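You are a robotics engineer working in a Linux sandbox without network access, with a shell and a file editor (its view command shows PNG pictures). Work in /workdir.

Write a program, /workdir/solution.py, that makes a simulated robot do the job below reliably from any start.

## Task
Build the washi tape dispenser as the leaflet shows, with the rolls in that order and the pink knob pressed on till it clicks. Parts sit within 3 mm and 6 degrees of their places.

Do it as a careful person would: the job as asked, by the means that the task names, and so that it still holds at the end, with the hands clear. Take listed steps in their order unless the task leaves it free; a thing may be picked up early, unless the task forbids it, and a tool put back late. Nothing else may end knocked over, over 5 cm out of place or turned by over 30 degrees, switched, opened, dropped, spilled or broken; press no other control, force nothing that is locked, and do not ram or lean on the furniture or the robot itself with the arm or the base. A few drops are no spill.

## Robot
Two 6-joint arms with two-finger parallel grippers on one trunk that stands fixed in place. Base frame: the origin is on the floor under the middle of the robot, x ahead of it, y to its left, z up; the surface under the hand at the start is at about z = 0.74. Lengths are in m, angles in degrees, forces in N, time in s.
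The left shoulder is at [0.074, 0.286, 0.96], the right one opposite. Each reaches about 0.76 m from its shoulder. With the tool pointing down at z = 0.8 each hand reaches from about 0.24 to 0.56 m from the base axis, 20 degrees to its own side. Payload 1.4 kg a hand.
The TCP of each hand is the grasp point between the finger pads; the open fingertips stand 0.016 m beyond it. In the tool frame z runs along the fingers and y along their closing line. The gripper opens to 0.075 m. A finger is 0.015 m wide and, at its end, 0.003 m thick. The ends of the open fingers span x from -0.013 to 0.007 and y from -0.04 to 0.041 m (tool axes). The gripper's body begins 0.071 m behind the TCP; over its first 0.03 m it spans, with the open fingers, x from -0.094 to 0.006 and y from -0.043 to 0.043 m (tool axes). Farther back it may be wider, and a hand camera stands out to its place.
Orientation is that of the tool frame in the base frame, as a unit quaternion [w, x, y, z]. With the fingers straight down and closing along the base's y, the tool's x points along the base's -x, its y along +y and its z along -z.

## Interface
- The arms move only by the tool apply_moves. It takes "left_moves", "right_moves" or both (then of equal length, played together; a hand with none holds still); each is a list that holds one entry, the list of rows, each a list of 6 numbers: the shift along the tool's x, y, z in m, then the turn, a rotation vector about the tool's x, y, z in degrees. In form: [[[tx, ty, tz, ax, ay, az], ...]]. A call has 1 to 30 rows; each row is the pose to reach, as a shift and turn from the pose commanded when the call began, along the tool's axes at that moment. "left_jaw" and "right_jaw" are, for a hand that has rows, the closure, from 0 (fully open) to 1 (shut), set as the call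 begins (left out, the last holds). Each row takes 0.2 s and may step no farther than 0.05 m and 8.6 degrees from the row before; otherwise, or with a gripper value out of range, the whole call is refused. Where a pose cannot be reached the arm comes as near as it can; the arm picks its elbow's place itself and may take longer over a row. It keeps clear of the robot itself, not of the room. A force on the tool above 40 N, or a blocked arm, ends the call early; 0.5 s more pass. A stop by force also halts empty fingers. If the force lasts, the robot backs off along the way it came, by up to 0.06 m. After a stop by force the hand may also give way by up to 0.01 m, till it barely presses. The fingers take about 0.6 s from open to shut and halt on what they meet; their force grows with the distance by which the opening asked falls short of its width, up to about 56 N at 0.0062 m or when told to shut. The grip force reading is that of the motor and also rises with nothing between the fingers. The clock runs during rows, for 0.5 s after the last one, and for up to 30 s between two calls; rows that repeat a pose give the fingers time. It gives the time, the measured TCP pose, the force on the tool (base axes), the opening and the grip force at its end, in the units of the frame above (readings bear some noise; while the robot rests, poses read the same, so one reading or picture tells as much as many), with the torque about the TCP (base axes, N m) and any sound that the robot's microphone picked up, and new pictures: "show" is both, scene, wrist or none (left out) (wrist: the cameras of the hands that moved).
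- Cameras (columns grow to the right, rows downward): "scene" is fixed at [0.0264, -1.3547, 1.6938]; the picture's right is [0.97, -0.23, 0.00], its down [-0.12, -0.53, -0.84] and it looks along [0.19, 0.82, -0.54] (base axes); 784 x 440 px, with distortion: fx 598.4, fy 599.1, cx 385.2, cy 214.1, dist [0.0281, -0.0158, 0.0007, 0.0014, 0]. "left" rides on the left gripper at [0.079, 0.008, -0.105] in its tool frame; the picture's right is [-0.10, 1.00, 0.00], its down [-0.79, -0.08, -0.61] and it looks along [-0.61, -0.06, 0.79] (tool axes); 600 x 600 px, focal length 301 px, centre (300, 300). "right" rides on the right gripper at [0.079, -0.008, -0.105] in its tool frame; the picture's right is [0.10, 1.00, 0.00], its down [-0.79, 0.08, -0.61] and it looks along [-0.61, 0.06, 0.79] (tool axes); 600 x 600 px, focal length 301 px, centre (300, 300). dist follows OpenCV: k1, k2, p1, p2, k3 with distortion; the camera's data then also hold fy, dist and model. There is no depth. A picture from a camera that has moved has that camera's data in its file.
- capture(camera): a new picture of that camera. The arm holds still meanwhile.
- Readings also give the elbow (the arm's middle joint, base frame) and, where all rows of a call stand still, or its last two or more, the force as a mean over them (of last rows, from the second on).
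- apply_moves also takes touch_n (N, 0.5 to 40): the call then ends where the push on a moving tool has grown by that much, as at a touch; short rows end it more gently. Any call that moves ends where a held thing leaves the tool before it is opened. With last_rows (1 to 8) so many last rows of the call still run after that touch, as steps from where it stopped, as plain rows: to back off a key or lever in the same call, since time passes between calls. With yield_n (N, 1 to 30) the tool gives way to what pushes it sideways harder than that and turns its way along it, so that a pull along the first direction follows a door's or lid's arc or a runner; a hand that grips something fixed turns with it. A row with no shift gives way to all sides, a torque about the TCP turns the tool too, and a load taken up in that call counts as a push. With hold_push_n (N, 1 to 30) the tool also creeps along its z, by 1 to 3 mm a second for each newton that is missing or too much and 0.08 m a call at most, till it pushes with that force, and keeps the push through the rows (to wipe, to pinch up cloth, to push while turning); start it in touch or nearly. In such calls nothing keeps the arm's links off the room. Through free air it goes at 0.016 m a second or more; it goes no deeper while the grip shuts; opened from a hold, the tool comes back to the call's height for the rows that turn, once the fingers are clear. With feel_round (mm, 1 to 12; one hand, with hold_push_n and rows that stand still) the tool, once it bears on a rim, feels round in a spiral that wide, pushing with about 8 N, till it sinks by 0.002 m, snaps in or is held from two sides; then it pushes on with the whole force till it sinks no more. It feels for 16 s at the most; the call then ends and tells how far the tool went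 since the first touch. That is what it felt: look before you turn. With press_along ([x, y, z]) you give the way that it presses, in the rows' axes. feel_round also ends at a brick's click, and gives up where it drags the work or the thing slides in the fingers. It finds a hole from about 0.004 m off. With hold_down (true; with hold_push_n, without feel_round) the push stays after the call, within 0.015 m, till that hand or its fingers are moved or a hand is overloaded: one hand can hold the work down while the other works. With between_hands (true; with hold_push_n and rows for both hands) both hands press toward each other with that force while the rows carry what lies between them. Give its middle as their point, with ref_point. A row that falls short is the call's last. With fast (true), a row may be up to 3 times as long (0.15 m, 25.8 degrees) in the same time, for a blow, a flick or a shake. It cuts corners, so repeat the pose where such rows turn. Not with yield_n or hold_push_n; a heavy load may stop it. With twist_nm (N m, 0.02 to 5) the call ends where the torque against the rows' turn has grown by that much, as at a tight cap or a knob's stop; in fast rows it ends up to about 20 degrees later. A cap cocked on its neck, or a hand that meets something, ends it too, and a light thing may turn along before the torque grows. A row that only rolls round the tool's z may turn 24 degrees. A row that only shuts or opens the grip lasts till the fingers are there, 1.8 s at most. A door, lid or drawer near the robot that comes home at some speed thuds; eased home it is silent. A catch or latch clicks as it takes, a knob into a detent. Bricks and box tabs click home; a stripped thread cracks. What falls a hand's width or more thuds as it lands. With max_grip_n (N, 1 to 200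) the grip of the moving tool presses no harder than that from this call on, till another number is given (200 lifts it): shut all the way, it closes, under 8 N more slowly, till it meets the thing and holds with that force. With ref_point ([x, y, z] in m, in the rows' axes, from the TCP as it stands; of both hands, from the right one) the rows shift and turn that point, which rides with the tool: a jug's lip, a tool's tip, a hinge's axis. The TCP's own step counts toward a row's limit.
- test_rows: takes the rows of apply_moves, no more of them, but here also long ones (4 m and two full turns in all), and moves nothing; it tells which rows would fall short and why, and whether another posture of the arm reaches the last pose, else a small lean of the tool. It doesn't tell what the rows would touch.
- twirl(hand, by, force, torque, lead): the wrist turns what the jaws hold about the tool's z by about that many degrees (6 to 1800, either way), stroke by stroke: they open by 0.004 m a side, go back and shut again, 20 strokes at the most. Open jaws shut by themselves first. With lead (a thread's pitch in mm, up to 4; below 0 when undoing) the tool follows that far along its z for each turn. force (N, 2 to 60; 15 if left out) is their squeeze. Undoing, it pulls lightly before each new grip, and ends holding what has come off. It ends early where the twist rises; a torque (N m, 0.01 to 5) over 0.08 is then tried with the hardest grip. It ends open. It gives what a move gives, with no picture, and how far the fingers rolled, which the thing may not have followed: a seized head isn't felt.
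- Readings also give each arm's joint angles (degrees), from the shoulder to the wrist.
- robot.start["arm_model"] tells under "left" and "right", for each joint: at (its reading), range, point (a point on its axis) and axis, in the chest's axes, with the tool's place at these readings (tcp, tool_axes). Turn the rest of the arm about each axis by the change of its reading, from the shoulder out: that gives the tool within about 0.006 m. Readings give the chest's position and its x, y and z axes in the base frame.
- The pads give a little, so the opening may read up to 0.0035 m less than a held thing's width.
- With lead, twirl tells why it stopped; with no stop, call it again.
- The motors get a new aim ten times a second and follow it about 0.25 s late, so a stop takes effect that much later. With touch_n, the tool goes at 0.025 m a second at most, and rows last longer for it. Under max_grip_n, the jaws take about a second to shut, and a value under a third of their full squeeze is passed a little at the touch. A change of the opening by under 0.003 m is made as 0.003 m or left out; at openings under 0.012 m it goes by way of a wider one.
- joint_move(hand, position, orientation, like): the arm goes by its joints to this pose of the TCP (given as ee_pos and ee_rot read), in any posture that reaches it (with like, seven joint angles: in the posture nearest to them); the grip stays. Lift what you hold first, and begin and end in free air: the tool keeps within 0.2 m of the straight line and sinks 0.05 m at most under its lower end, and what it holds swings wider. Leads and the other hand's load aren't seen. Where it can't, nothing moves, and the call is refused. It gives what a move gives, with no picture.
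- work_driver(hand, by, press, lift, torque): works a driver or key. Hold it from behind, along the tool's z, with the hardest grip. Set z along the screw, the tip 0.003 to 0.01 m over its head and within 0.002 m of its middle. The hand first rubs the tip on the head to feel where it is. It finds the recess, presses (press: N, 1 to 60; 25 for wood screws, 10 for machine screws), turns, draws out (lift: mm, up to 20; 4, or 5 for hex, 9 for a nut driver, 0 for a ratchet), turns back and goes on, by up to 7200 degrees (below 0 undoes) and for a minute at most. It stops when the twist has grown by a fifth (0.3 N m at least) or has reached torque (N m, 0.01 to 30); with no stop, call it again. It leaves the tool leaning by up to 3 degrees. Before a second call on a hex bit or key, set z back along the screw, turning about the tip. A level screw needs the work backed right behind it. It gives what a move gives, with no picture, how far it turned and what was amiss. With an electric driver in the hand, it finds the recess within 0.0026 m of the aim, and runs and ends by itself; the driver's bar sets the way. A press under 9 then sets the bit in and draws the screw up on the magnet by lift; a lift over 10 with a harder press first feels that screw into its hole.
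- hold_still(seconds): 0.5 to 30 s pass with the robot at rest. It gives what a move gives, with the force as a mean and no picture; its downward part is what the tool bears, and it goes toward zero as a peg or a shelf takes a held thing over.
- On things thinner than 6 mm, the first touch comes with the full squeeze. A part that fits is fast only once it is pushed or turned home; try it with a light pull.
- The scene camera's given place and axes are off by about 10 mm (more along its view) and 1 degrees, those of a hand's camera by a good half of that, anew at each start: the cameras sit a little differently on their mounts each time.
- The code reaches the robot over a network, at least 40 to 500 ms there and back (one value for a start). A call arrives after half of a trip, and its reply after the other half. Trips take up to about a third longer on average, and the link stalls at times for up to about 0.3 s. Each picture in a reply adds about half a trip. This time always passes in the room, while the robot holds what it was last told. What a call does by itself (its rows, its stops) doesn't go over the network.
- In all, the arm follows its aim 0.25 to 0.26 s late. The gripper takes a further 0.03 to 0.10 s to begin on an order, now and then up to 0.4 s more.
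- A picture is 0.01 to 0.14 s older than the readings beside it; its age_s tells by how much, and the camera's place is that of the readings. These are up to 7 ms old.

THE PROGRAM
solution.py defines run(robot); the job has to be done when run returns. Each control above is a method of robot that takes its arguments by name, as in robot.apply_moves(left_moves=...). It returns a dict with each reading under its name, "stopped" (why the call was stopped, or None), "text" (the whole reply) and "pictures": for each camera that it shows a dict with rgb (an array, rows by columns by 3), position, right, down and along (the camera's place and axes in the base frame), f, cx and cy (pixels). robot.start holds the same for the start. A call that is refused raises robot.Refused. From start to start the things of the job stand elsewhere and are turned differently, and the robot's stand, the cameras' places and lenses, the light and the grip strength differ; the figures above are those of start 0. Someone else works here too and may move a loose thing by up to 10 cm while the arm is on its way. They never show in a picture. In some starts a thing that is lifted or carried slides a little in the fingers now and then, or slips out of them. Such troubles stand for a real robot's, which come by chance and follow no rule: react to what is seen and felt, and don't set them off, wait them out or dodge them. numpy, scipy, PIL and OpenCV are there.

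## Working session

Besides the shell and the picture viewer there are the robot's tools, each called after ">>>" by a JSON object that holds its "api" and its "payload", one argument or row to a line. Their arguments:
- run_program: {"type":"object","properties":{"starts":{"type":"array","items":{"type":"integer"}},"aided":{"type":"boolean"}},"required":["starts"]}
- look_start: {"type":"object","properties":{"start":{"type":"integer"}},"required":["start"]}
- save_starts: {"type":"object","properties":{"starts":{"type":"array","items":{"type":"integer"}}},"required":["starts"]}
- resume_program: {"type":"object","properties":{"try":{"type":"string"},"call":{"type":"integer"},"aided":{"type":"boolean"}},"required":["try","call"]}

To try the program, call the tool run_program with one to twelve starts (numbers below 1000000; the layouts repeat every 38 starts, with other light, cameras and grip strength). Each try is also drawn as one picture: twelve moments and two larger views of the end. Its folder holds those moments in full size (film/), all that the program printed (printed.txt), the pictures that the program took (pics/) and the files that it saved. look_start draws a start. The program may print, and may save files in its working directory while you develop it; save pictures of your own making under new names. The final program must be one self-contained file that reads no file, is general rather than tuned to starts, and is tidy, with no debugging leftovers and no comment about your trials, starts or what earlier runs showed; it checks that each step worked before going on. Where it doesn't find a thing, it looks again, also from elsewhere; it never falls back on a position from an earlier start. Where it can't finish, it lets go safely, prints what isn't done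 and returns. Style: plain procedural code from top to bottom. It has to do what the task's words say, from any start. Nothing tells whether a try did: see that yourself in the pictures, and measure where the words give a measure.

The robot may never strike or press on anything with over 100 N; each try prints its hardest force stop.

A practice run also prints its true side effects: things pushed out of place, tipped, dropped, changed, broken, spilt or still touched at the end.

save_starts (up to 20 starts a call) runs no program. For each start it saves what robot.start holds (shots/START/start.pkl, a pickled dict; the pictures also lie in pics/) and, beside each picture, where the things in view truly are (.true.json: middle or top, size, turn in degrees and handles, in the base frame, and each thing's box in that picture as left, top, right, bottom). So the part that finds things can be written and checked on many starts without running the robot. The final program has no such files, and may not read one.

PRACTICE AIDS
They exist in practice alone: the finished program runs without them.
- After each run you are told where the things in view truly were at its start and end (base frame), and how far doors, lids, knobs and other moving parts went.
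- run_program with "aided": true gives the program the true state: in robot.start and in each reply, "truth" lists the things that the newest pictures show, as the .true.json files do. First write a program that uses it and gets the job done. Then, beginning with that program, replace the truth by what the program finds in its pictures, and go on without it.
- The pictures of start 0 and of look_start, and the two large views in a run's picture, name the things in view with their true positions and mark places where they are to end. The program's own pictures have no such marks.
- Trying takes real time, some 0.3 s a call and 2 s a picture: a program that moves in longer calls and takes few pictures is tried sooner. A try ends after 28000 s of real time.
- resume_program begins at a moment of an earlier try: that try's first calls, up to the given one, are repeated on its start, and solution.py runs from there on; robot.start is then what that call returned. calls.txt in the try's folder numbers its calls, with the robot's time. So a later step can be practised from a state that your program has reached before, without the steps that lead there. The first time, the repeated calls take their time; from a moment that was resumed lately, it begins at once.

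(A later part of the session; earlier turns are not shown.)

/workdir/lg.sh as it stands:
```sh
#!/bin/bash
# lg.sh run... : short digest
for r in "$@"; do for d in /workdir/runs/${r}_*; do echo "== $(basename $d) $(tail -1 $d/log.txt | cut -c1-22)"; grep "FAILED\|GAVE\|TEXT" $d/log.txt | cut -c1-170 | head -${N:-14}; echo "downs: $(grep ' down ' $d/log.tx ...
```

>>> {"api": "run_program", "payload": {
  "starts": [153,159,160,161,163,164,165,166,167,168,170,173]
}}

```text
start 153: the program ran to its end; ended at 719 s after 363 calls; force stops 0; side effects: none; picture: runs/040_start153/film.png
truly, at the start (base frame, m): dispenser cheek middle [0.39, 0.25, 0.773], turned -90.0 degrees; dispenser cheek middle [0.39, -0.09, 0.773], turned -90.0 degrees; patterned roll middle [0.325, -0.256, 0.753], turned 31.0 degrees; patterned roll middle [0.428, 0.192, 0.753], turned 81.0 degrees; patterned roll middle [0.399, -0.15, 0.753], turned -178.0 degrees; patterned roll middle [0.373, 0.323, 0.753], turned 53.0 degrees; patterned roll middle [0.571, -0.187, 0.753], turned 29.0 degrees; patterned roll middle [0.545, 0.399, 0.753], turned 166.0 degrees; dowel middle [0.363, 0.081, 0.767], turned 0.0 degrees; tear bar middle [0.425, 0.08, 0.762], turned -90.0 degrees; end knob middle [0.631, 0.005, 0.755], turned 28.0 degrees; taping board middle [0.48, 0.08, 0.751], turned -90.0 degrees; dispenser base middle [0.526, 0.08, 0.76], turned -90.0 degrees
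truly, at the end (base frame, m): dispenser cheek middle [0.54, 0.153, 0.777], turned -90.0 degrees; dispenser cheek middle [0.541, 0.007, 0.777], turned -90.0 degrees; patterned roll middle [0.54, 0.133, 0.784], turned 179.0 degrees; patterned roll middle [0.54, 0.112, 0.784], turned -2.0 degrees; patterned roll middle [0.541, 0.091, 0.785], turned 180.0 degrees; patterned roll middle [0.539, 0.069, 0.784], turned 179.0 degrees; patterned roll middle [0.541, 0.048, 0.784], turned -1.0 degrees; patterned roll middle [0.54, 0.027, 0.784], turned 1.0 degrees; dowel middle [0.541, 0.083, 0.783], turned 0.0 degrees; tear bar middle [0.493, 0.08, 0.766], turned -90.0 degrees; end knob middle [0.541, -0.008, 0.783], turned 0.0 degrees

start 159: the program ran to its end; ended at 1053 s after 508 calls; force stops 0; side effects: none; picture: runs/040_start159/film.png
truly, at the start (base frame, m): dispenser cheek middle [0.39, 0.1, 0.773], turned -90.0 degrees; dispenser cheek middle [0.39, -0.24, 0.773], turned -90.0 degrees; patterned roll middle [0.372, -0.403, 0.753], turned -40.0 degrees; patterned roll middle [0.442, 0.281, 0.753], turned 93.0 degrees; patterned roll middle [0.559, -0.408, 0.753], turned -22.0 degrees; patterned roll middle [0.567, 0.089, 0.753], turned 48.0 degrees; patterned roll middle [0.638, -0.24, 0.753], turned -29.0 degrees; patterned roll middle [0.573, 0.164, 0.753], turned 177.0 degrees; dowel middle [0.363, -0.069, 0.767], turned 0.0 degrees; tear bar middle [0.281, -0.193, 0.748], turned -109.0 degrees; end knob middle [0.57, -0.239, 0.755], turned 57.0 degrees; taping board middle [0.48, -0.07, 0.751], turned -90.0 degrees; dispenser base middle [0.526, -0.07, 0.76], turned -90.0 degrees
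truly, at the end (base frame, m): dispenser cheek middle [0.541, 0.002, 0.777], turned -90.0 degrees; dispenser cheek middle [0.541, -0.144, 0.777], turned -90.0 degrees; patterned roll middle [0.54, -0.018, 0.784], turned 178.0 degrees; patterned roll middle [0.541, -0.039, 0.784], turned 179.0 degrees; patterned roll middle [0.54, -0.06, 0.784], turned -1.0 degrees; patterned roll middle [0.54, -0.082, 0.784], turned 179.0 degrees; patterned roll middle [0.541, -0.102, 0.784], turned 1.0 degrees; patterned roll middle [0.54, -0.124, 0.784], turned 0.0 degrees; dowel middle [0.541, -0.067, 0.784], turned 0.0 degrees; tear bar middle [0.494, -0.071, 0.766], turned -90.0 degrees; end knob middle [0.542, -0.159, 0.783], turned 0.0 degrees

start 160: the program ran to its end; ended at 771 s after 401 calls; force stops 0; side effects: none; picture: runs/040_start160/film.png
truly, at the start (base frame, m): dispenser cheek middle [0.44, 0.3, 0.773], turned -90.0 degrees; dispenser cheek middle [0.44, -0.04, 0.773], turned -90.0 degrees; patterned roll middle [0.64, -0.158, 0.753], turned -16.0 degrees; patterned roll middle [0.623, 0.338, 0.753], turned 71.0 degrees; patterned roll middle [0.507, -0.195, 0.753], turned 72.0 degrees; patterned roll middle [0.391, 0.392, 0.753], turned -125.0 degrees; patterned roll middle [0.41, -0.185, 0.753], turned 59.0 degrees; patterned roll middle [0.468, 0.485, 0.753], turned 57.0 degrees; dowel middle [0.413, 0.131, 0.767], turned 0.0 degrees; tear bar middle [0.475, 0.13, 0.762], turned -90.0 degrees; end knob middle [0.465, -0.002, 0.755], turned -133.0 degrees; taping board middle [0.53, 0.13, 0.751], turned -90.0 degrees; dispenser base middle [0.576, 0.13, 0.76], turned -90.0 degrees
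truly, at the end (base frame, m): dispenser cheek middle [0.59, 0.203, 0.777], turned -90.0 degrees; dispenser cheek middle [0.591, 0.057, 0.777], turned -90.0 degrees; patterned roll middle [0.59, 0.183, 0.784], turned 179.0 degrees; patterned roll middle [0.591, 0.162, 0.784], turned -1.0 degrees; patterned roll middle [0.591, 0.14, 0.784], turned 178.0 degrees; patterned roll middle [0.591, 0.119, 0.784], turned 179.0 degrees; patterned roll middle [0.59, 0.098, 0.784], turned 0.0 degrees; patterned roll middle [0.592, 0.077, 0.784], turned 0.0 degrees; dowel middle [0.59, 0.133, 0.784], turned 0.0 degrees; tear bar middle [0.544, 0.13, 0.766], turned -90.0 degrees; end knob middle [0.59, 0.042, 0.783], turned -180.0 degrees

start 161: the program ran to its end; ended at 883 s after 446 calls; force stops 0; side effects: none; picture: runs/040_start161/film.png
truly, at the start (base frame, m): dispenser cheek middle [0.39, 0.15, 0.773], turned -90.0 degrees; dispenser cheek middle [0.39, -0.19, 0.773], turned -90.0 degrees; patterned roll middle [0.628, 0.0, 0.753], turned -37.0 degrees; patterned roll middle [0.519, 0.226, 0.753], turned 169.0 degrees; patterned roll middle [0.494, -0.299, 0.753], turned 117.0 degrees; patterned roll middle [0.514, 0.316, 0.753], turned -9.0 degrees; patterned roll middle [0.307, 0.045, 0.752], turned 96.0 degrees; patterned roll middle [0.357, 0.233, 0.753], turned 5.0 degrees; dowel middle [0.363, -0.019, 0.767], turned 0.0 degrees; tear bar middle [0.35, -0.15, 0.762], turned -168.0 degrees; end knob middle [0.619, -0.206, 0.755], turned -24.0 degrees; taping board middle [0.48, -0.02, 0.751], turned -90.0 degrees; dispenser base middle [0.526, -0.02, 0.76], turned -90.0 degrees
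truly, at the end (base frame, m): dispenser cheek middle [0.541, 0.052, 0.777], turned -90.0 degrees; dispenser cheek middle [0.541, -0.093, 0.777], turned -90.0 degrees; patterned roll middle [0.539, 0.032, 0.784], turned -180.0 degrees; patterned roll middle [0.541, 0.01, 0.784], turned 179.0 degrees; patterned roll middle [0.54, -0.01, 0.784], turned 179.0 degrees; patterned roll middle [0.54, -0.031, 0.785], turned 178.0 degrees; patterned roll middle [0.541, -0.052, 0.784], turned 178.0 degrees; patterned roll middle [0.54, -0.074, 0.784], turned 180.0 degrees; dowel middle [0.541, -0.017, 0.784], turned 1.0 degrees; tear bar middle [0.494, -0.021, 0.766], turned -90.0 degrees; end knob middle [0.542, -0.109, 0.783], turned -180.0 degrees

start 163: the program ran to its end; ended at 855 s after 387 calls; force stops 0; side effects: none; picture: runs/040_start163/film.png
truly, at the start (base frame, m): dispenser cheek middle [0.34, 0.25, 0.773], turned -90.0 degrees; dispenser cheek middle [0.34, -0.09, 0.773], turned -90.0 degrees; patterned roll middle [0.256, -0.103, 0.752], turned 117.0 degrees; patterned roll middle [0.428, 0.306, 0.753], turned 179.0 degrees; patterned roll middle [0.321, -0.263, 0.753], turned -30.0 degrees; patterned roll middle [0.252, 0.272, 0.751], turned -100.0 degrees; patterned roll middle [0.571, -0.199, 0.753], turned 87.0 degrees; patterned roll middle [0.567, 0.166, 0.753], turned 3.0 degrees; dowel middle [0.313, 0.081, 0.767], turned 0.0 degrees; tear bar middle [0.377, 0.14, 0.762], turned 113.0 degrees; end knob middle [0.471, -0.235, 0.755], turned 83.0 degrees; taping board middle [0.43, 0.08, 0.751], turned -90.0 degrees; dispenser base middle [0.476, 0.08, 0.76], turned -90.0 degrees
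truly, at the end (base frame, m): dispenser cheek middle [0.491, 0.152, 0.777], turned -90.0 degrees; dispenser cheek middle [0.492, 0.007, 0.777], turned -90.0 degrees; patterned roll middle [0.492, 0.132, 0.784], turned 179.0 degrees; patterned roll middle [0.491, 0.111, 0.784], turned -180.0 degrees; patterned roll middle [0.491, 0.09, 0.784], turned 178.0 degrees; patterned roll middle [0.49, 0.069, 0.784], turned -1.0 degrees; patterned roll middle [0.491, 0.048, 0.784], turned 0.0 degrees; patterned roll middle [0.491, 0.028, 0.784], turned 1.0 degrees; dowel middle [0.492, 0.083, 0.784], turned -180.0 degrees; tear bar middle [0.444, 0.079, 0.766], turned 90.0 degrees; end knob middle [0.492, -0.009, 0.783], turned 0.0 degrees

start 164: the program ran to its end; ended at 676 s after 347 calls; force stops 0; side effects: none; picture: runs/040_start164/film.png
truly, at the start (base frame, m): dispenser cheek middle [0.34, 0.15, 0.773], turned -90.0 degrees; dispenser cheek middle [0.34, -0.19, 0.773], turned -90.0 degrees; patterned roll middle [0.539, -0.193, 0.753], turned -154.0 degrees; patterned roll middle [0.274, 0.221, 0.753], turned 13.0 degrees; patterned roll middle [0.479, -0.265, 0.753], turned 158.0 degrees; patterned roll middle [0.507, 0.229, 0.753], turned 122.0 degrees; patterned roll middle [0.4, -0.359, 0.753], turned -177.0 degrees; patterned roll middle [0.375, 0.032, 0.753], turned -76.0 degrees; dowel middle [0.313, -0.019, 0.767], turned 0.0 degrees; tear bar middle [0.304, 0.108, 0.762], turned -9.0 degrees; end knob middle [0.587, -0.089, 0.755], turned 26.0 degrees; taping board middle [0.43, -0.02, 0.751], turned -90.0 degrees; dispenser base middle [0.476, -0.02, 0.76], turned -90.0 degrees
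truly, at the end (base frame, m): dispenser cheek middle [0.49, 0.052, 0.777], turned -90.0 degrees; dispenser cheek middle [0.491, -0.093, 0.777], turned -90.0 degrees; patterned roll middle [0.491, 0.032, 0.784], turned 178.0 degrees; patterned roll middle [0.489, 0.011, 0.784], turned 178.0 degrees; patterned roll middle [0.49, -0.01, 0.785], turned -2.0 degrees; patterned roll middle [0.489, -0.031, 0.784], turned 178.0 degrees; patterned roll middle [0.491, -0.052, 0.784], turned -1.0 degrees; patterned roll middle [0.49, -0.073, 0.784], turned 180.0 degrees; dowel middle [0.49, -0.017, 0.784], turned 0.0 degrees; tear bar middle [0.443, -0.02, 0.766], turned 90.0 degrees; end knob middle [0.49, -0.109, 0.783], turned -180.0 degrees

start 165: the program ran to its end; ended at 805 s after 375 calls; force stops 0; side effects: none; picture: runs/040_start165/film.png
truly, at the start (base frame, m): dispenser cheek middle [0.29, 0.15, 0.773], turned -90.0 degrees; dispenser cheek middle [0.29, -0.19, 0.773], turned -90.0 degrees; patterned roll middle [0.378, -0.169, 0.753], turned 60.0 degrees; patterned roll middle [0.418, 0.285, 0.753], turned -174.0 degrees; patterned roll middle [0.368, -0.265, 0.753], turned -103.0 degrees; patterned roll middle [0.272, 0.284, 0.753], turned 168.0 degrees; patterned roll middle [0.231, -0.235, 0.753], turned 83.0 degrees; patterned roll middle [0.537, 0.16, 0.753], turned 114.0 degrees; dowel middle [0.263, -0.019, 0.767], turned 0.0 degrees; tear bar middle [0.533, -0.292, 0.762], turned 16.0 degrees; end knob middle [0.342, -0.363, 0.755], turned 144.0 degrees; taping board middle [0.38, -0.02, 0.751], turned -90.0 degrees; dispenser base middle [0.426, -0.02, 0.76], turned -90.0 degrees
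truly, at the end (base frame, m): dispenser cheek middle [0.441, 0.053, 0.777], turned -90.0 degrees; dispenser cheek middle [0.44, -0.093, 0.777], turned -90.0 degrees; patterned roll middle [0.44, 0.032, 0.784], turned 180.0 degrees; patterned roll middle [0.439, 0.012, 0.784], turned -1.0 degrees; patterned roll middle [0.441, -0.01, 0.784], turned 0.0 degrees; patterned roll middle [0.441, -0.031, 0.784], turned -1.0 degrees; patterned roll middle [0.441, -0.051, 0.784], turned 0.0 degrees; patterned roll middle [0.44, -0.073, 0.784], turned 0.0 degrees; dowel middle [0.441, -0.016, 0.784], turned 0.0 degrees; tear bar middle [0.393, -0.02, 0.766], turned 90.0 degrees; end knob middle [0.441, -0.108, 0.783], turned 0.0 degrees

start 166: the program ran to its end; ended at 1068 s after 546 calls; force stops 0; side effects: none; picture: runs/040_start166/film.png
truly, at the start (base frame, m): dispenser cheek middle [0.44, 0.3, 0.773], turned -90.0 degrees; dispenser cheek middle [0.44, -0.04, 0.773], turned -90.0 degrees; patterned roll middle [0.639, -0.199, 0.753], turned 79.0 degrees; patterned roll middle [0.533, 0.302, 0.753], turned 135.0 degrees; patterned roll middle [0.642, -0.075, 0.753], turned -154.0 degrees; patterned roll middle [0.678, 0.308, 0.753], turned -160.0 degrees; patterned roll middle [0.512, -0.069, 0.753], turned -94.0 degrees; patterned roll middle [0.4, 0.378, 0.753], turned -132.0 degrees; dowel middle [0.413, 0.131, 0.767], turned 0.0 degrees; tear bar middle [0.485, 0.19, 0.762], turned 95.0 degrees; end knob middle [0.36, 0.165, 0.754], turned 161.0 degrees; taping board middle [0.53, 0.13, 0.751], turned -90.0 degrees; dispenser base middle [0.576, 0.13, 0.76], turned -90.0 degrees
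truly, at the end (base frame, m): dispenser cheek middle [0.591, 0.202, 0.777], turned -90.0 degrees; dispenser cheek middle [0.591, 0.057, 0.777], turned -90.0 degrees; patterned roll middle [0.59, 0.183, 0.784], turned 0.0 degrees; patterned roll middle [0.592, 0.161, 0.784], turned -1.0 degrees; patterned roll middle [0.592, 0.14, 0.784], turned -1.0 degrees; patterned roll middle [0.592, 0.119, 0.784], turned -1.0 degrees; patterned roll middle [0.592, 0.098, 0.784], turned -1.0 degrees; patterned roll middle [0.592, 0.077, 0.784], turned 180.0 degrees; dowel middle [0.591, 0.133, 0.783], turned 1.0 degrees; tear bar middle [0.544, 0.13, 0.766], turned 90.0 degrees; end knob middle [0.592, 0.041, 0.783], turned 1.0 degrees

start 167: the program ran to its end; ended at 840 s after 393 calls; force stops 1, the hardest at 40 N; side effects: none; picture: runs/040_start167/film.png
truly, at the start (base frame, m): dispenser cheek middle [0.34, 0.25, 0.773], turned -90.0 degrees; dispenser cheek middle [0.34, -0.09, 0.773], turned -90.0 degrees; patterned roll middle [0.494, -0.249, 0.753], turned 105.0 degrees; patterned roll middle [0.386, 0.445, 0.753], turned -147.0 degrees; patterned roll middle [0.387, -0.239, 0.753], turned -87.0 degrees; patterned roll middle [0.421, 0.309, 0.753], turned 108.0 degrees; patterned roll middle [0.55, -0.103, 0.753], turned 136.0 degrees; patterned roll middle [0.377, 0.126, 0.753], turned -71.0 degrees; dowel middle [0.313, 0.081, 0.767], turned 0.0 degrees; tear bar middle [0.391, -0.047, 0.762], turned 178.0 degrees; end knob middle [0.256, 0.004, 0.753], turned -114.0 degrees; taping board middle [0.43, 0.08, 0.751], turned -90.0 degrees; dispenser base middle [0.476, 0.08, 0.76], turned -90.0 degrees
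truly, at the end (base frame, m): dispenser cheek middle [0.491, 0.153, 0.777], turned -90.0 degrees; dispenser cheek middle [0.491, 0.007, 0.777], turned -90.0 degrees; patterned roll middle [0.49, 0.132, 0.784], turned 180.0 degrees; patterned roll middle [0.49, 0.111, 0.784], turned -1.0 degrees; patterned roll middle [0.491, 0.09, 0.784], turned 179.0 degrees; patterned roll middle [0.492, 0.07, 0.785], turned 178.0 degrees; patterned roll middle [0.49, 0.048, 0.784], turned -1.0 degrees; patterned roll middle [0.49, 0.028, 0.784], turned 180.0 degrees; dowel middle [0.491, 0.083, 0.784], turned 0.0 degrees; tear bar middle [0.444, 0.08, 0.766], turned 90.0 degrees; end knob middle [0.491, -0.008, 0.783], turned 0.0 degrees

start 168: the program ran to its end; ended at 804 s after 399 calls; force stops 0; side effects: none; picture: runs/040_start168/film.png
truly, at the start (base frame, m): dispenser cheek middle [0.39, 0.2, 0.773], turned -90.0 degrees; dispenser cheek middle [0.39, -0.14, 0.773], turned -90.0 degrees; patterned roll middle [0.554, -0.188, 0.753], turned -177.0 degrees; patterned roll middle [0.415, 0.342, 0.753], turned -27.0 degrees; patterned roll middle [0.337, -0.313, 0.753], turned 160.0 degrees; patterned roll middle [0.625, -0.061, 0.753], turned -3.0 degrees; patterned roll middle [0.466, -0.246, 0.753], turned -151.0 degrees; patterned roll middle [0.513, 0.334, 0.753], turned 137.0 degrees; dowel middle [0.363, 0.031, 0.767], turned 0.0 degrees; tear bar middle [0.423, 0.085, 0.762], turned -105.0 degrees; end knob middle [0.336, -0.186, 0.755], turned 167.0 degrees; taping board middle [0.48, 0.03, 0.751], turned -90.0 degrees; dispenser base middle [0.526, 0.03, 0.76], turned -90.0 degrees
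truly, at the end (base frame, m): dispenser cheek middle [0.541, 0.102, 0.777], turned -90.0 degrees; dispenser cheek middle [0.541, -0.044, 0.777], turned -90.0 degrees; patterned roll middle [0.541, 0.082, 0.784], turned -1.0 degrees; patterned roll middle [0.541, 0.061, 0.784], turned 179.0 degrees; patterned roll middle [0.54, 0.04, 0.784], turned -2.0 degrees; patterned roll middle [0.541, 0.019, 0.784], turned -1.0 degrees; patterned roll middle [0.54, -0.002, 0.784], turned 178.0 degrees; patterned roll middle [0.539, -0.023, 0.784], turned -180.0 degrees; dowel middle [0.541, 0.033, 0.784], turned 0.0 degrees; tear bar middle [0.493, 0.03, 0.766], turned -90.0 degrees; end knob middle [0.541, -0.059, 0.783], turned 0.0 degrees

start 170: the program ran to its end; ended at 795 s after 401 calls; force stops 1, the hardest at 40 N; side effects: none; picture: runs/040_start170/film.png
truly, at the start (base frame, m): dispenser cheek middle [0.34, 0.25, 0.773], turned -90.0 degrees; dispenser cheek middle [0.34, -0.09, 0.773], turned -90.0 degrees; patterned roll middle [0.589, -0.138, 0.753], turned -2.0 degrees; patterned roll middle [0.58, 0.38, 0.753], turned -106.0 degrees; patterned roll middle [0.477, -0.249, 0.753], turned -151.0 degrees; patterned roll middle [0.565, 0.125, 0.753], turned -169.0 degrees; patterned roll middle [0.361, -0.25, 0.753], turned 87.0 degrees; patterned roll middle [0.3, 0.302, 0.753], turned -99.0 degrees; dowel middle [0.313, 0.081, 0.767], turned 0.0 degrees; tear bar middle [0.404, 0.303, 0.762], turned 93.0 degrees; end knob middle [0.261, -0.183, 0.754], turned 48.0 degrees; taping board middle [0.43, 0.08, 0.751], turned -90.0 degrees; dispenser base middle [0.476, 0.08, 0.76], turned -90.0 degrees
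truly, at the end (base frame, m): dispenser cheek middle [0.491, 0.152, 0.777], turned -90.0 degrees; dispenser cheek middle [0.491, 0.007, 0.777], turned -90.0 degrees; patterned roll middle [0.492, 0.132, 0.784], turned 0.0 degrees; patterned roll middle [0.491, 0.111, 0.784], turned 179.0 degrees; patterned roll middle [0.491, 0.09, 0.784], turned -2.0 degrees; patterned roll middle [0.49, 0.069, 0.784], turned -1.0 degrees; patterned roll middle [0.492, 0.048, 0.784], turned 0.0 degrees; patterned roll middle [0.49, 0.028, 0.784], turned 179.0 degrees; dowel middle [0.492, 0.083, 0.784], turned 0.0 degrees; tear bar middle [0.444, 0.08, 0.766], turned 90.0 degrees; end knob middle [0.492, -0.009, 0.783], turned 0.0 degrees

start 173: the program ran to its end; ended at 904 s after 428 calls; force stops 0; side effects: none; picture: runs/040_start173/film.png
truly, at the start (base frame, m): dispenser cheek middle [0.34, 0.2, 0.773], turned -90.0 degrees; dispenser cheek middle [0.34, -0.14, 0.773], turned -90.0 degrees; patterned roll middle [0.526, -0.224, 0.753], turned 38.0 degrees; patterned roll middle [0.479, 0.173, 0.753], turned -6.0 degrees; patterned roll middle [0.378, -0.204, 0.753], turned 8.0 degrees; patterned roll middle [0.412, 0.395, 0.753], turned -172.0 degrees; patterned roll middle [0.283, -0.251, 0.753], turned -7.0 degrees; patterned roll middle [0.266, 0.202, 0.753], turned 174.0 degrees; dowel middle [0.313, 0.031, 0.767], turned 0.0 degrees; tear bar middle [0.579, 0.211, 0.762], turned 148.0 degrees; end knob middle [0.29, -0.186, 0.755], turned -47.0 degrees; taping board middle [0.43, 0.03, 0.751], turned -90.0 degrees; dispenser base middle [0.476, 0.03, 0.76], turned -90.0 degrees
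truly, at the end (base frame, m): dispenser cheek middle [0.49, 0.102, 0.777], turned -90.0 degrees; dispenser cheek middle [0.49, -0.043, 0.777], turned -90.0 degrees; patterned roll middle [0.491, 0.082, 0.784], turned 178.0 degrees; patterned roll middle [0.49, 0.061, 0.784], turned 179.0 degrees; patterned roll middle [0.491, 0.04, 0.784], turned 179.0 degrees; patterned roll middle [0.49, 0.019, 0.784], turned 0.0 degrees; patterned roll middle [0.489, -0.002, 0.784], turned 179.0 degrees; patterned roll middle [0.491, -0.023, 0.784], turned 0.0 degrees; dowel middle [0.49, 0.033, 0.784], turned 0.0 degrees; tear bar middle [0.443, 0.029, 0.766], turned 90.0 degrees; end knob middle [0.49, -0.059, 0.783], turned 180.0 degrees
```

```bash
cd /workdir && ./lg.sh 040; grep -h "peg" runs/040_*/log.txt | awk '{printf "%s ", $5}'
```

```text
== 040_start153 [359 712s 912r] STATE 
[336 673s 861r] TEXT left ['heard: snap']
[336 673s 861r] TEXT right ['heard: snap']
downs: lef rig red ora yel gre blu pur bar  pecks 1 dowel 8
== 040_start159 [504 1046s 1224r] STAT
[340 730s 872r] TEXT left ['heard: snap']
[340 730s 872r] TEXT right ['heard: snap']
[476 998s 1177r] FAILED the bar does not go in
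downs: lef rig red ora yel gre gre blu pur bar bar bar bar bar bar bar bar bar bar bar bar bar  pecks 1 dowel 8
== 040_start160 [397 764s 980r] STATE 
[225 448s 570r] FAILED the blue is not where it was
[371 724s 927r] TEXT left ['heard: snap']
[371 724s 927r] TEXT right ['heard: snap']
downs: lef rig red ora yel yel gre blu pur bar  pecks 2 dowel 8
== 040_start161 [442 876s 1062r] STATE
[111 221s 282r] TEXT left ['stopped in row 4 (left hand): the held thing left the tool; the commanded pose is now the measured one']
[111 221s 282r] FAILED the red slipped out of the fingers
[125 254s 312r] FAILED the red is not where it was
[296 602s 709r] FAILED the purple is not where it was
[419 834s 1001r] TEXT left ['heard: snap']
[419 834s 1001r] TEXT right ['heard: snap']
downs: lef rig red ora yel gre blu pur bar  pecks 2 dowel 9
== 040_start163 [383 848s 1055r] STATE
[357 800s 990r] TEXT left ['heard: snap']
[357 800s 990r] TEXT right ['heard: snap']
downs: lef rig red red ora ora yel gre blu pur bar  pecks 1 dowel 8
== 040_start164 [343 669s 877r] STATE 
[320 628s 822r] TEXT left ['heard: snap']
[320 628s 822r] TEXT right ['heard: snap']
downs: lef rig red ora yel gre blu pur bar  pecks 1 dowel 9
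== 040_start165 [371 797s 1014r] STATE
[348 749s 945r] TEXT left ['heard: snap']
[348 749s 945r] TEXT right ['heard: snap']
downs: lef rig red ora yel gre blu pur bar  pecks 1 dowel 11
== 040_start166 [542 1062s 1301r] STAT
[232 497s 663r] FAILED the orange does not go in
[244 514s 683r] FAILED the orange is not where it was
[325 663s 834r] TEXT left ['stopped in row 9 (left hand): the held thing left the tool; the commanded pose is now the measured one']
[325 663s 834r] FAILED the green slipped out of the fingers
[519 1024s 1260r] TEXT left ['heard: snap']
[519 1024s 1260r] TEXT right ['heard: snap']
downs: lef rig red ora ora ora ora ora ora ora ora ora ora ora ora ora yel gre blu pur bar  pecks 1 dowel 10
== 040_start167 [389 833s 1000r] STATE
[104 238s 311r] TEXT left ['heard: thud', 'stopped in row 30 (left hand): the held thing left the tool; the commanded pose is now the measured one']
[104 238s 311r] FAILED the red slipped out of the fingers
[338 728s 851r] TEXT right ['stopped in row 6 (right hand): the force on the tool passed its limit at 40 N (the readings are from after the stop); the commanded pose is n
[366 785s 938r] TEXT left ['heard: snap']
[366 785s 938r] TEXT right ['heard: snap']
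downs: lef rig red ora yel gre blu pur bar  pecks 1 dowel 8
== 040_start168 [395 797s 971r] STATE 
[196 418s 530r] FAILED the green is not where it was
[359 735s 893r] TEXT left ['heard: snap']
[359 735s 893r] TEXT right ['heard: snap']
downs: lef lef rig red ora yel gre blu pur bar bar  pecks 1 dowel 8
== 040_start170 [397 789s 945r] STATE 
[178 376s 489r] FAILED the green is not where it was
[341 684s 814r] TEXT left ['stopped in row 2 (left hand): the force on the tool passed its limit at 40 N (the readings are from after the stop); the commanded pose is now
[374 748s 896r] TEXT left ['heard: snap']
[374 748s 896r] TEXT right ['heard: snap']
downs: lef rig red ora yel gre blu pur bar  pecks 1 dowel 8
== 040_start173 [424 897s 1056r] STATE
[126 283s 374r] TEXT left ['stopped in row 5 (left hand): the held thing left the tool; the commanded pose is now the measured one']
[126 283s 374r] FAILED the orange slipped out of the fingers
[244 536s 643r] TEXT left ['stopped in row 4 (left hand): the held thing left the tool; the commanded pose is now the measured one']
[244 536s 643r] FAILED the blue slipped out of the fingers
[289 639s 738r] FAILED the purple is not where it was
[302 663s 755r] FAILED the purple is not where it was
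[399 849s 999r] TEXT left ['heard: snap']
[399 849s 999r] TEXT right ['heard: snap']
downs: lef rig red ora yel gre blu pur bar  pecks 1 dowel 11
3.74 2.87 2.55 3.61 2.81 2.98 2.71 2.78 3.3 3.83 1.74 1.64 3.27 3.73 0.89 0.86 1.03 1.49 4.63 2.5 1.16 2.93 3.56 2.79 3.41 2.96 1.16 0.58 1.06 1.7 3.99 
```

```bash
cd /workdir && awk -F'[][ ]' '$2>=345 && $2<=420' runs/040_start159/log.txt | grep -v "VIEW\|base " | cut -c1-150 | head -50; echo; awk -F'[][ ]' '$2>=130 && $2<=175' runs/040_start166/log.txt | grep -v "VIEW\|base " | cut -c1-150 | head -30
```

```text
[346 740s 887r] STATE 346
[346 740s 890r] plan bar right 41 1.37 7.09 [415.   210.   811.     0.   127.28 127.28]
[350 755s 899r] measure bar 1.0 1.0 1.0 [ 1.95 -6.81  0.12] [-0.89  0.56  1.96]
[350 755s 899r] ridge 0.7 0.38
[351 756s 900r] at grasp [-0.93 -0.37 -0.54 -0.26  0.33  0.11]
[352 759s 902r] width 31.9 33.5
[355 768s 911r] grip bar 0.39 [-0.21  0.8  -0.39 -0.01  1.14 -0.02]
[355 768s 911r] grip wide bar 0.57 [ -0.67   1.61 -14.22   0.25   1.62   0.09]
[358 773s 916r] still moving [ 0.06  0.05  0.05 -0.59 -0.06  0.18]
[359 774s 917r] grip bar 0.31 [-0.22  0.85  0.24  0.09  0.44  0.02]
[359 774s 917r] grip wide bar 0.45 [-2.71  1.28 -7.27  0.01  9.54  0.48]
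[360 775s 919r] set down [ 0.42  0.27  2.88  0.34 -0.34 -0.05]
[362 778s 921r] plan bar left 20 0.3 1.88 None
[367 794s 931r] measure bar 0.59 1.0 1.0 [0.41 0.7  0.84] [-3.93  1.78 -2.54]
[367 794s 931r] ridge 0.31 0.24
[369 796s 933r] measure bar 0.68 1.0 0.98 [0.42 0.12 0.02] [-0.23  0.66 -0.3 ]
[369 796s 933r] ridge 0.5 0.37
[371 799s 935r] at grasp [-0.77  0.77  0.89 -0.26  0.17 -0.16]
[372 801s 938r] width 13.0 14.0
[376 812s 950r] grip bar 0.88 [-0.45  1.01 -1.45  0.58 -1.26 -0.35]
[376 812s 950r] grip wide bar 0.89 [-0.41  1.   -1.27  0.62 -1.08 -0.34]
[380 818s 957r] grip bar 0.49 [ 0.19  0.28 -0.85  0.09  0.05 -0.23]
[380 818s 957r] grip wide bar 0.66 [ 1.96 -0.35  0.01 -0.47  2.75  1.09]
[382 823s 965r] down bar 0.0 [ 1.02 -0.37  4.45] [-1.3  1.3  1.7]
[385 829s 973r] grip bar 0.81 [ 0.04  0.32 -0.99  0.15 -0.32 -0.41]
[385 829s 973r] grip wide bar 0.76 [ 0.02  0.37 -1.44  0.21 -0.55 -0.43]
[388 834s 979r] still moving [-0.05  0.18 -0.39  0.4   0.15 -0.1 ]
[389 835s 981r] grip bar 0.51 [ 0.15  0.16 -0.56 -0.09  0.07 -0.05]
[389 835s 981r] grip wide bar 0.59 [ 1.06 -0.13 -0.1  -0.4   1.46  0.59]
[391 840s 990r] down bar 0.0 [ 1.21 -0.37  6.34] [-1.3  2.2  2.4]
[394 845s 998r] grip bar 0.78 [-0.16  0.18 -0.79  0.13  0.38 -0.32]
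[394 845s 998r] grip wide bar 0.77 [-0.16  0.2  -0.97  0.15  0.31 -0.32]
[397 850s 1003r] grip bar 0.5 [ 0.21  0.11 -0.24 -0.29  0.17  0.1 ]
[397 850s 1003r] grip wide bar 0.49 [ 0.21  0.13 -0.27 -0.31  0.17  0.09]
[399 855s 1012r] still moving [-0.07  0.18 -0.41  0.34  0.22  0.03]
[400 856s 1014r] down bar 0.5 [ 2.7  -8.23 16.24] [-1.   1.2  3.6]
[403 861s 1021r] grip bar 0.75 [0.02 0.   0.   0.04 0.07 0.03]
[403 861s 1021r] grip wide bar 0.75 [0.03 0.02 0.06 0.01 0.1  0.01]
[406 866s 1026r] grip bar 0.52 [ 0.16  0.08 -0.41 -0.24 -0.04  0.11]
[406 866s 1026r] grip wide bar 0.56 [ 1.59 -0.29  0.24 -0.98  2.06  1.14]
[408 871s 1035r] down bar -0.5 [ 4.43 -9.   15.65] [-2.   2.4  3.3]
[411 876s 1041r] grip bar 0.76 [-0.05  0.04 -0.25 -0.05 -0.18 -0.  ]
[411 876s 1041r] grip wide bar 0.78 [-0.05  0.07 -0.26 -0.07 -0.19 -0.03]
[414 881s 1046r] grip bar 0.52 [ 0.17  0.13 -0.08 -0.26  0.22  0.02]
[414 881s 1046r] grip wide bar 0.5 [ 0.17  0.15 -0.1  -0.27  0.22  0.01]
[416 886s 1054r] still moving [-0.08  0.21 -0.52  0.45  0.23 -0.1 ]
[417 888s 1056r] down bar 0.0 [  4.83 -10.86  16.03] [-1.7  1.7  3.6]
[420 893s 1062r] grip bar 0.76 [ 0.03  0.01  0.26 -0.07  0.2  -0.01]
[420 893s 1062r] grip wide bar 0.76 [ 0.04  0.02  0.38 -0.11  0.27 -0.02]

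[130 259s 328r] plan orange left 9 0.11 0.03 None
[133 265s 334r] measure orange 0.98 1.0 0.75 [ 0.01  0.86 -0.19] [-1.45  0.23 -0.12]
[134 267s 335r] at grasp [ 0.12  0.54 -0.57 -0.19  0.1  -0.1 ]
[135 269s 337r] width 14.9 15.0
[138 277s 348r] grip orange 0.88 [-0.02 -0.43 -0.06  0.25 -0.02  0.28]
[138 277s 348r] grip wide orange 0.88 [-0.61 -0.42 -0.71  0.27  0.01  0.24]
[141 283s 356r] grip orange 0.9 [ 0.53 -0.08  1.14 -0.1  -0.01  0.27]
[143 288s 364r] down orange 0.0 [ 5.13 -0.84  9.48] [-0.6  0.2  6.5]
[146 297s 377r] grip orange 0.65 [-0.82  0.1  -0.53  0.11  0.01  0.02]
[146 297s 377r] grip wide orange 0.68 [3.35 0.19 0.77 0.37 0.55 0.13]
[149 302s 383r] grip orange 0.76 [0.1  0.   0.85 0.03 0.   0.1 ]
[149 302s 383r] grip wide orange 0.74 [-3.06 -0.07  1.39 -0.01  4.88  0.16]
[151 307s 390r] down orange 0.0 [ 6.37 -0.82 10.47] [-1.  -0.7  5.4]
[154 316s 402r] grip orange 0.63 [-0.28  0.07 -0.33  0.01  0.    0.02]
[154 316s 402r] grip wide orange 0.6 [-0.66  0.06 -1.9   0.02 -0.01  0.04]
[157 321s 409r] grip orange 0.7 [-0.09 -0.07  0.35  0.08  0.    0.09]
[157 321s 409r] grip wide orange 0.7 [-0.37 -0.1   0.77  0.03 -0.02  0.14]
[159 326s 418r] down orange 0.5 [ 8.45 -0.71 11.28] [-0.6 -0.8  5.7]
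[162 335s 431r] grip orange 0.58 [-0.43 -0.04 -0.42 -0.09 -0.01  0.03]
[162 335s 431r] grip wide orange 0.6 [-0.05  0.01 -2.18 -0.02 -0.08  0.04]
[165 341s 438r] grip orange 0.72 [ 0.94 -0.08  0.57 -0.07 -0.02  0.23]
[165 341s 438r] grip wide orange 0.74 [ 1.16 -0.08 -0.05 -0.12  0.05  0.22]
[167 346s 447r] down orange -0.5 [ 9.88 -0.44 11.44] [-1.4  0.3  5.1]
[170 354s 459r] grip orange 0.61 [-0.74 -0.08 -0.6  -0.16 -0.01 -0.04]
[170 354s 459r] grip wide orange 0.61 [-0.15 -0.01 -2.82 -0.02 -0.06 -0.03]
[173 359s 464r] grip orange 0.75 [ 1.09 -0.02  0.68 -0.16 -0.01  0.35]
[173 359s 464r] grip wide orange 0.77 [ 1.56  0.03  0.03 -0.18 -0.6   0.37]
[175 364s 474r] down orange 0.0 [14.06 -0.75 12.22] [ 0.2 -0.7  2.3]
```

```bash
cd /workdir && awk -F'[][ ]' '$2>=328 && $2<=345' runs/040_start167/log.txt | grep -v "base " | cut -c1-170 | head -30; echo; awk -F'[][ ]' '$2>=330 && $2<=350' runs/040_start170/log.txt | grep -v "base " | cut -c1-170 | head -30; grep peg runs/040_*/log.txt | cut -c10-90; cat show.py | head -30
```

```text
[329 707s 834r] dowel at 0 [ 0.35 -0.21 -0.61 -0.11  0.07  0.07] [-1.2  0.7 -0.2]
[330 708s 836r] VIEW 87 right
[330 708s 836r] measure right cheek 0.78 0.87 0.92 [-0.26 -0.21 -0.24] [-0.48 -0.71 -0.32]
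[330 708s 836r] peg 2.93 [-0.48 -0.71 -0.32]
[332 710s 838r] STATE 332
[332 710s 840r] plan knob right 6 1.72 2.95 None
[337 725s 849r] VIEW 88 right
[337 725s 849r] measure knob 0.87 1.0 0.97 [  1.68 -15.54  -3.29] [0.48 2.07 3.5 ]
[338 728s 851r] TEXT right ['stopped in row 6 (right hand): the force on the tool passed its limit at 40 N (the readings are from after the stop); the commanded pose is n
[340 730s 853r] at grasp [-0.21  0.18 -1.6  -0.05  0.05  0.18]
[341 732s 855r] width 27.8 28.5
[345 744s 867r] VIEW 89 right
[345 744s 867r] grip knob 0.98 [-0.7   0.21 -1.73  0.22  1.2  -0.21]

[330 660s 789r] STATE 330
[330 660s 791r] plan knob left 5 0.36 7.48 [ 370.   -210.    754.75  -90.     -0.     -0.  ]
[334 672s 800r] VIEW 89 left
[334 672s 800r] measure knob 0.82 1.0 1.0 [-2.01  2.28 -1.23] [-0.74 -1.71  1.59]
[335 673s 801r] at grasp [ 0.15 -1.    0.12  0.17  0.18  0.01]
[336 675s 803r] width 27.6 28.5
[340 683s 813r] VIEW 90 left
[340 683s 813r] grip knob 0.72 [-1.45 -0.43 -0.86 -0.21 -0.85  0.17]
[340 683s 813r] grip wide knob 0.74 [ 0.7  -0.07 -5.75 -0.    2.79  0.  ]
[341 684s 814r] TEXT left ['stopped in row 2 (left hand): the force on the tool passed its limit at 40 N (the readings are from after the stop); the commanded pose is now
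[341 684s 814r] set down [-0.74  0.99  3.58 -0.21  0.01  0.27]
[343 686s 818r] plan knob right 8 0.72 3.16 None
[348 699s 826r] VIEW 91 right
[348 699s 826r] measure knob 1.0 1.0 0.97 [ 0.64 -0.26  0.01] [-1.27 -0.7  -2.55]
start153/log.txt:[306 610s 760r] peg 3.74 [-1.26 -1.14 -0.5 ]
start153/log.txt:[329 654s 815r] peg 2.87 [ 0.73 -0.15  0.5 ]
start159/log.txt:[312 670s 788r] peg 2.55 [-0.1  -1.11 -1.11]
start159/log.txt:[334 713s 836r] peg 3.61 [ 0.08 -0.09  0.01]
start160/log.txt:[336 652s 816r] peg 2.81 [ 0.25 -2.68 -0.26]
start160/log.txt:[360 695s 871r] peg 2.98 [-0.1  -0.23 -0.  ]
start160/log.txt:[365 707s 895r] peg 2.71 [-0.16 -0.27 -0.11]
start161/log.txt:[381 757s 885r] peg 2.78 [-0.66 -0.95 -0.75]
start161/log.txt:[408 803s 937r] peg 3.3 [ 2.27 -0.01  1.05]
start161/log.txt:[413 816s 961r] peg 3.83 [ 0.15 -0.33 -0.07]
start163/log.txt:[322 727s 881r] peg 1.74 [ 0.46 -5.64  0.01]
start163/log.txt:[350 779s 944r] peg 1.64 [ 1.02 -0.72  0.56]
start164/log.txt:[292 571s 737r] peg 3.27 [-0.17  1.31 -0.43]
start164/log.txt:[314 611s 782r] peg 3.73 [ 0.14  0.01 -0.2 ]
start165/log.txt:[300 662s 814r] peg 0.89 [-1.   -1.39 -0.64]
start165/log.txt:[305 669s 827r] peg 0.86 [-1.69 -3.13 -0.78]
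start165/log.txt:[310 675s 841r] peg 1.03 [-1.49 -2.12 -0.98]
start165/log.txt:[315 682s 854r] peg 1.49 [-1.29 -1.54 -1.1 ]
start165/log.txt:[342 732s 907r] peg 4.63 [-0.04  0.03 -0.4 ]
start166/log.txt:[486 958s 1172r] peg 2.5 [ 0.35 -1.63 -0.48]
start166/log.txt:[513 1007s 1226r] peg 1.16 [ 0.18 -0.27 -0.28]
start167/log.txt:[330 708s 836r] peg 2.93 [-0.48 -0.71 -0.32]
start167/log.txt:[359 765s 893r] peg 3.56 [-0.04 -0.13 -0.12]
start168/log.txt:[331 673s 807r] peg 2.79 [ 0.39 -2.84 -0.84]
start168/log.txt:[353 718s 855r] peg 3.41 [ 0.07 -0.19  0.08]
start170/log.txt:[328 658s 787r] peg 2.96 [ 0.22 -1.66 -0.38]
start170/log.txt:[368 731s 861r] peg 1.16 [ 0.11 -0.62 -0.13]
start173/log.txt:[360 770s 885r] peg 0.58 [-0.71 -6.5  -0.27]
start173/log.txt:[364 775s 893r] peg 1.06 [-1.22 -4.64 -0.71]
start173/log.txt:[368 780s 903r] peg 1.7 [-1.15 -3.79 -0.81]
start173/log.txt:[392 828s 954r] peg 3.99 [-0.04  0.29 -0.41]
import sys,pickle,cv2,numpy as np,os
# show.py run cols scale n[:x0,y0,x1,y1] ...
run,cols,sc=sys.argv[1],int(sys.argv[2]),float(sys.argv[3]); ims=[]
for a in sys.argv[4:]:
    n,*c=a.split(':'); raw=n.endswith('r'); n=int(n.rstrip('r')); im=cv2.imread(f'runs/{run}/v{n:03d}.jpg'); im=(255*(im/255.)**0.75).astype(np.uint8)
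    im=cv2.resize(im,None,fx=sc,fy=sc,interpolation=cv2.INTER_CUBIC if sc>1 else cv2.INTER_AREA)
    if os.path.exists(f'runs/{run}/v{n:03d}.fit') and not raw:
        f=open(f'runs/{run}/v{n:03d}.fit','rb')
        while True:
            try: uv,good=pickle.load(f)
            except EOFError: break
            for u,g in zip(uv,good): cv2.circle(im,tuple(((599.5-u)*sc*16-8).astype(int).tolist()),12 if sc>1 else 6,(0,255,0) if g else (0,0,255),-1,cv2.LINE_AA,4)
    if c:
        x0,y0,x1,y1=[int(int(v)*sc) for v in c[0].split(',')]; im=im[y0:y1,x0:x1].copy()
    cv2.putText(im,str(n),(4,18),0,0.6,(255,255,0),2); ims.append(im)
H=max(i.shape[0] for i in ims); W=max(i.shape[1] for i in ims)
ims=[cv2.copyMakeBorder(i,0,H-i.shape[0],0,W-i.shape[1],0) for i in ims]
while len(ims)%cols: ims.append(0*ims[0])
cv2.imwrite('v/m.jpg',np.vstack([np.hstack(ims[i:i+cols]) for i in range(0,len(ims),cols)]),[1,90])
```

```bash
cd /workdir && grep VIEW runs/040_start166/log.txt | awk -F'[][ ]' '$2>=130 && $2<=250' | awk '{printf "%s:%s ", $1,$5}'; echo; grep VIEW runs/040_start159/log.txt | awk -F'[][ ]' '$2>=345 && $2<=420' | awk '{printf "%s:%s ", $1,$5}'; echo; grep -n "^33[6-9] \|^340 " runs/040_start167/moves.txt; grep -n "^34[0-2] " runs/040_start170/moves.txt; grep -B12 "peg 1.16" runs/040_start166/log.txt runs/040_start170/log.txt | grep VIEW
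```

```text
[133:38 [138:39 [141:40 [143:41 [146:42 [149:43 [151:44 [154:45 [157:46 [159:47 [162:48 [165:49 [167:50 [170:51 [173:52 [175:53 [178:54 [181:55 [183:56 [186:57 [189:58 [191:59 [194:60 [197:61 [199:62 [202:63 [205:64 [207:65 [210:66 [213:67 [215:68 [218:69 [221:70 [223:71 [226:72 [229:73 [231:74 [238:75 [244:76 
[350:92 [355:93 [359:94 [367:95 [369:96 [376:97 [380:98 [382:99 [385:100 [389:101 [391:102 [394:103 [397:104 [400:105 [403:106 [406:107 [408:108 [411:109 [414:110 [417:111 [420:112 
332:336 right 43.51 21.55 133.19 0.08 39.1 53.81 0.24 0.77 0.1 -0.51 -0.15 -0.1 -0.2 -0.4 0.5 0.01 0.04 -0.02 256.23 -1.31 795.32 42.9 0.0
333:337 right 43.45 21.6 133.11 0.22 39.22 53.85 0.31 0.72 0.17 -0.64 -0.27 -0.14 -0.5 0.1 0.3 0.02 -0.01 0.02 255.91 -1.2 795.3 42.9 0.1
334:338 right 49.96 25.06 145.75 -28.68 25.37 50.63 0.51 0.94 0.66 -1.89 -0.65 -0.1 -0.8 0.2 -1.0 0.02 -0.01 -0.02 253.97 0.17 763.96 42.9 0.2
335:339 right 50.18 25.13 146.3 -29.8 25.07 50.87 0.29 0.87 0.11 -0.78 -0.34 0.1 -0.1 -2.7 4.8 -0.07 0.08 0.05 253.45 0.14 763.82 42.9 0.0
336:340 right 50.21 25.14 146.3 -29.86 25.0 50.68 0.37 1.07 -0.39 -0.85 -0.38 -0.15 0.1 -3.0 5.7 -0.06 0.08 0.1 253.45 0.25 763.83 42.9 0.0
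336:340 left -57.56 56.8 74.22 10.78 -0.76 0.66 0.14 0.41 -0.24 0.03 0.05 0.15 -0.3 0.0 0.1 0.06 -0.01 0.02 365.22 -201.28 776.64 27.6 50.3
337:341 left -57.67 58.32 73.67 10.31 -0.66 0.98 0.27 1.33 -1.05 -0.23 -0.05 -0.15 -0.6 0.8 -0.3 0.01 -0.03 0.01 365.18 -201.13 765.86 27.6 49.8
338:342 left -57.61 58.34 73.67 10.22 -0.85 0.81 -0.06 -0.02 -0.0 0.09 0.18 0.16 0.5 -0.3 0.3 0.0 -0.01 0.02 364.96 -201.55 765.87 41.6 0.2
runs/040_start166/log.txt-[501 990s 1203r] VIEW 136 right
runs/040_start166/log.txt-[506 999s 1212r] VIEW 137 left
runs/040_start166/log.txt-[513 1007s 1226r] VIEW 138 right
runs/040_start170/log.txt-[348 699s 826r] VIEW 91 right
runs/040_start170/log.txt-[356 714s 839r] VIEW 92 right
runs/040_start170/log.txt-[361 723s 849r] VIEW 93 left
runs/040_start170/log.txt-[368 731s 861r] VIEW 94 right
```

```bash
cd /workdir && python3 show.py 040_start166 4 1.2 38:150,150,450,450 39:150,150,450,450 40:150,150,450,450 41:150,150,450,450 42:150,150,450,450 43:150,150,450,450 53:150,150,450,450 74:150,150,450,450 && cp v/m.jpg v/a.jpg && python3 show.py 040_start159 4 0.65 93 94 95 97 98 99 101 106
```

```text
(no output)
```

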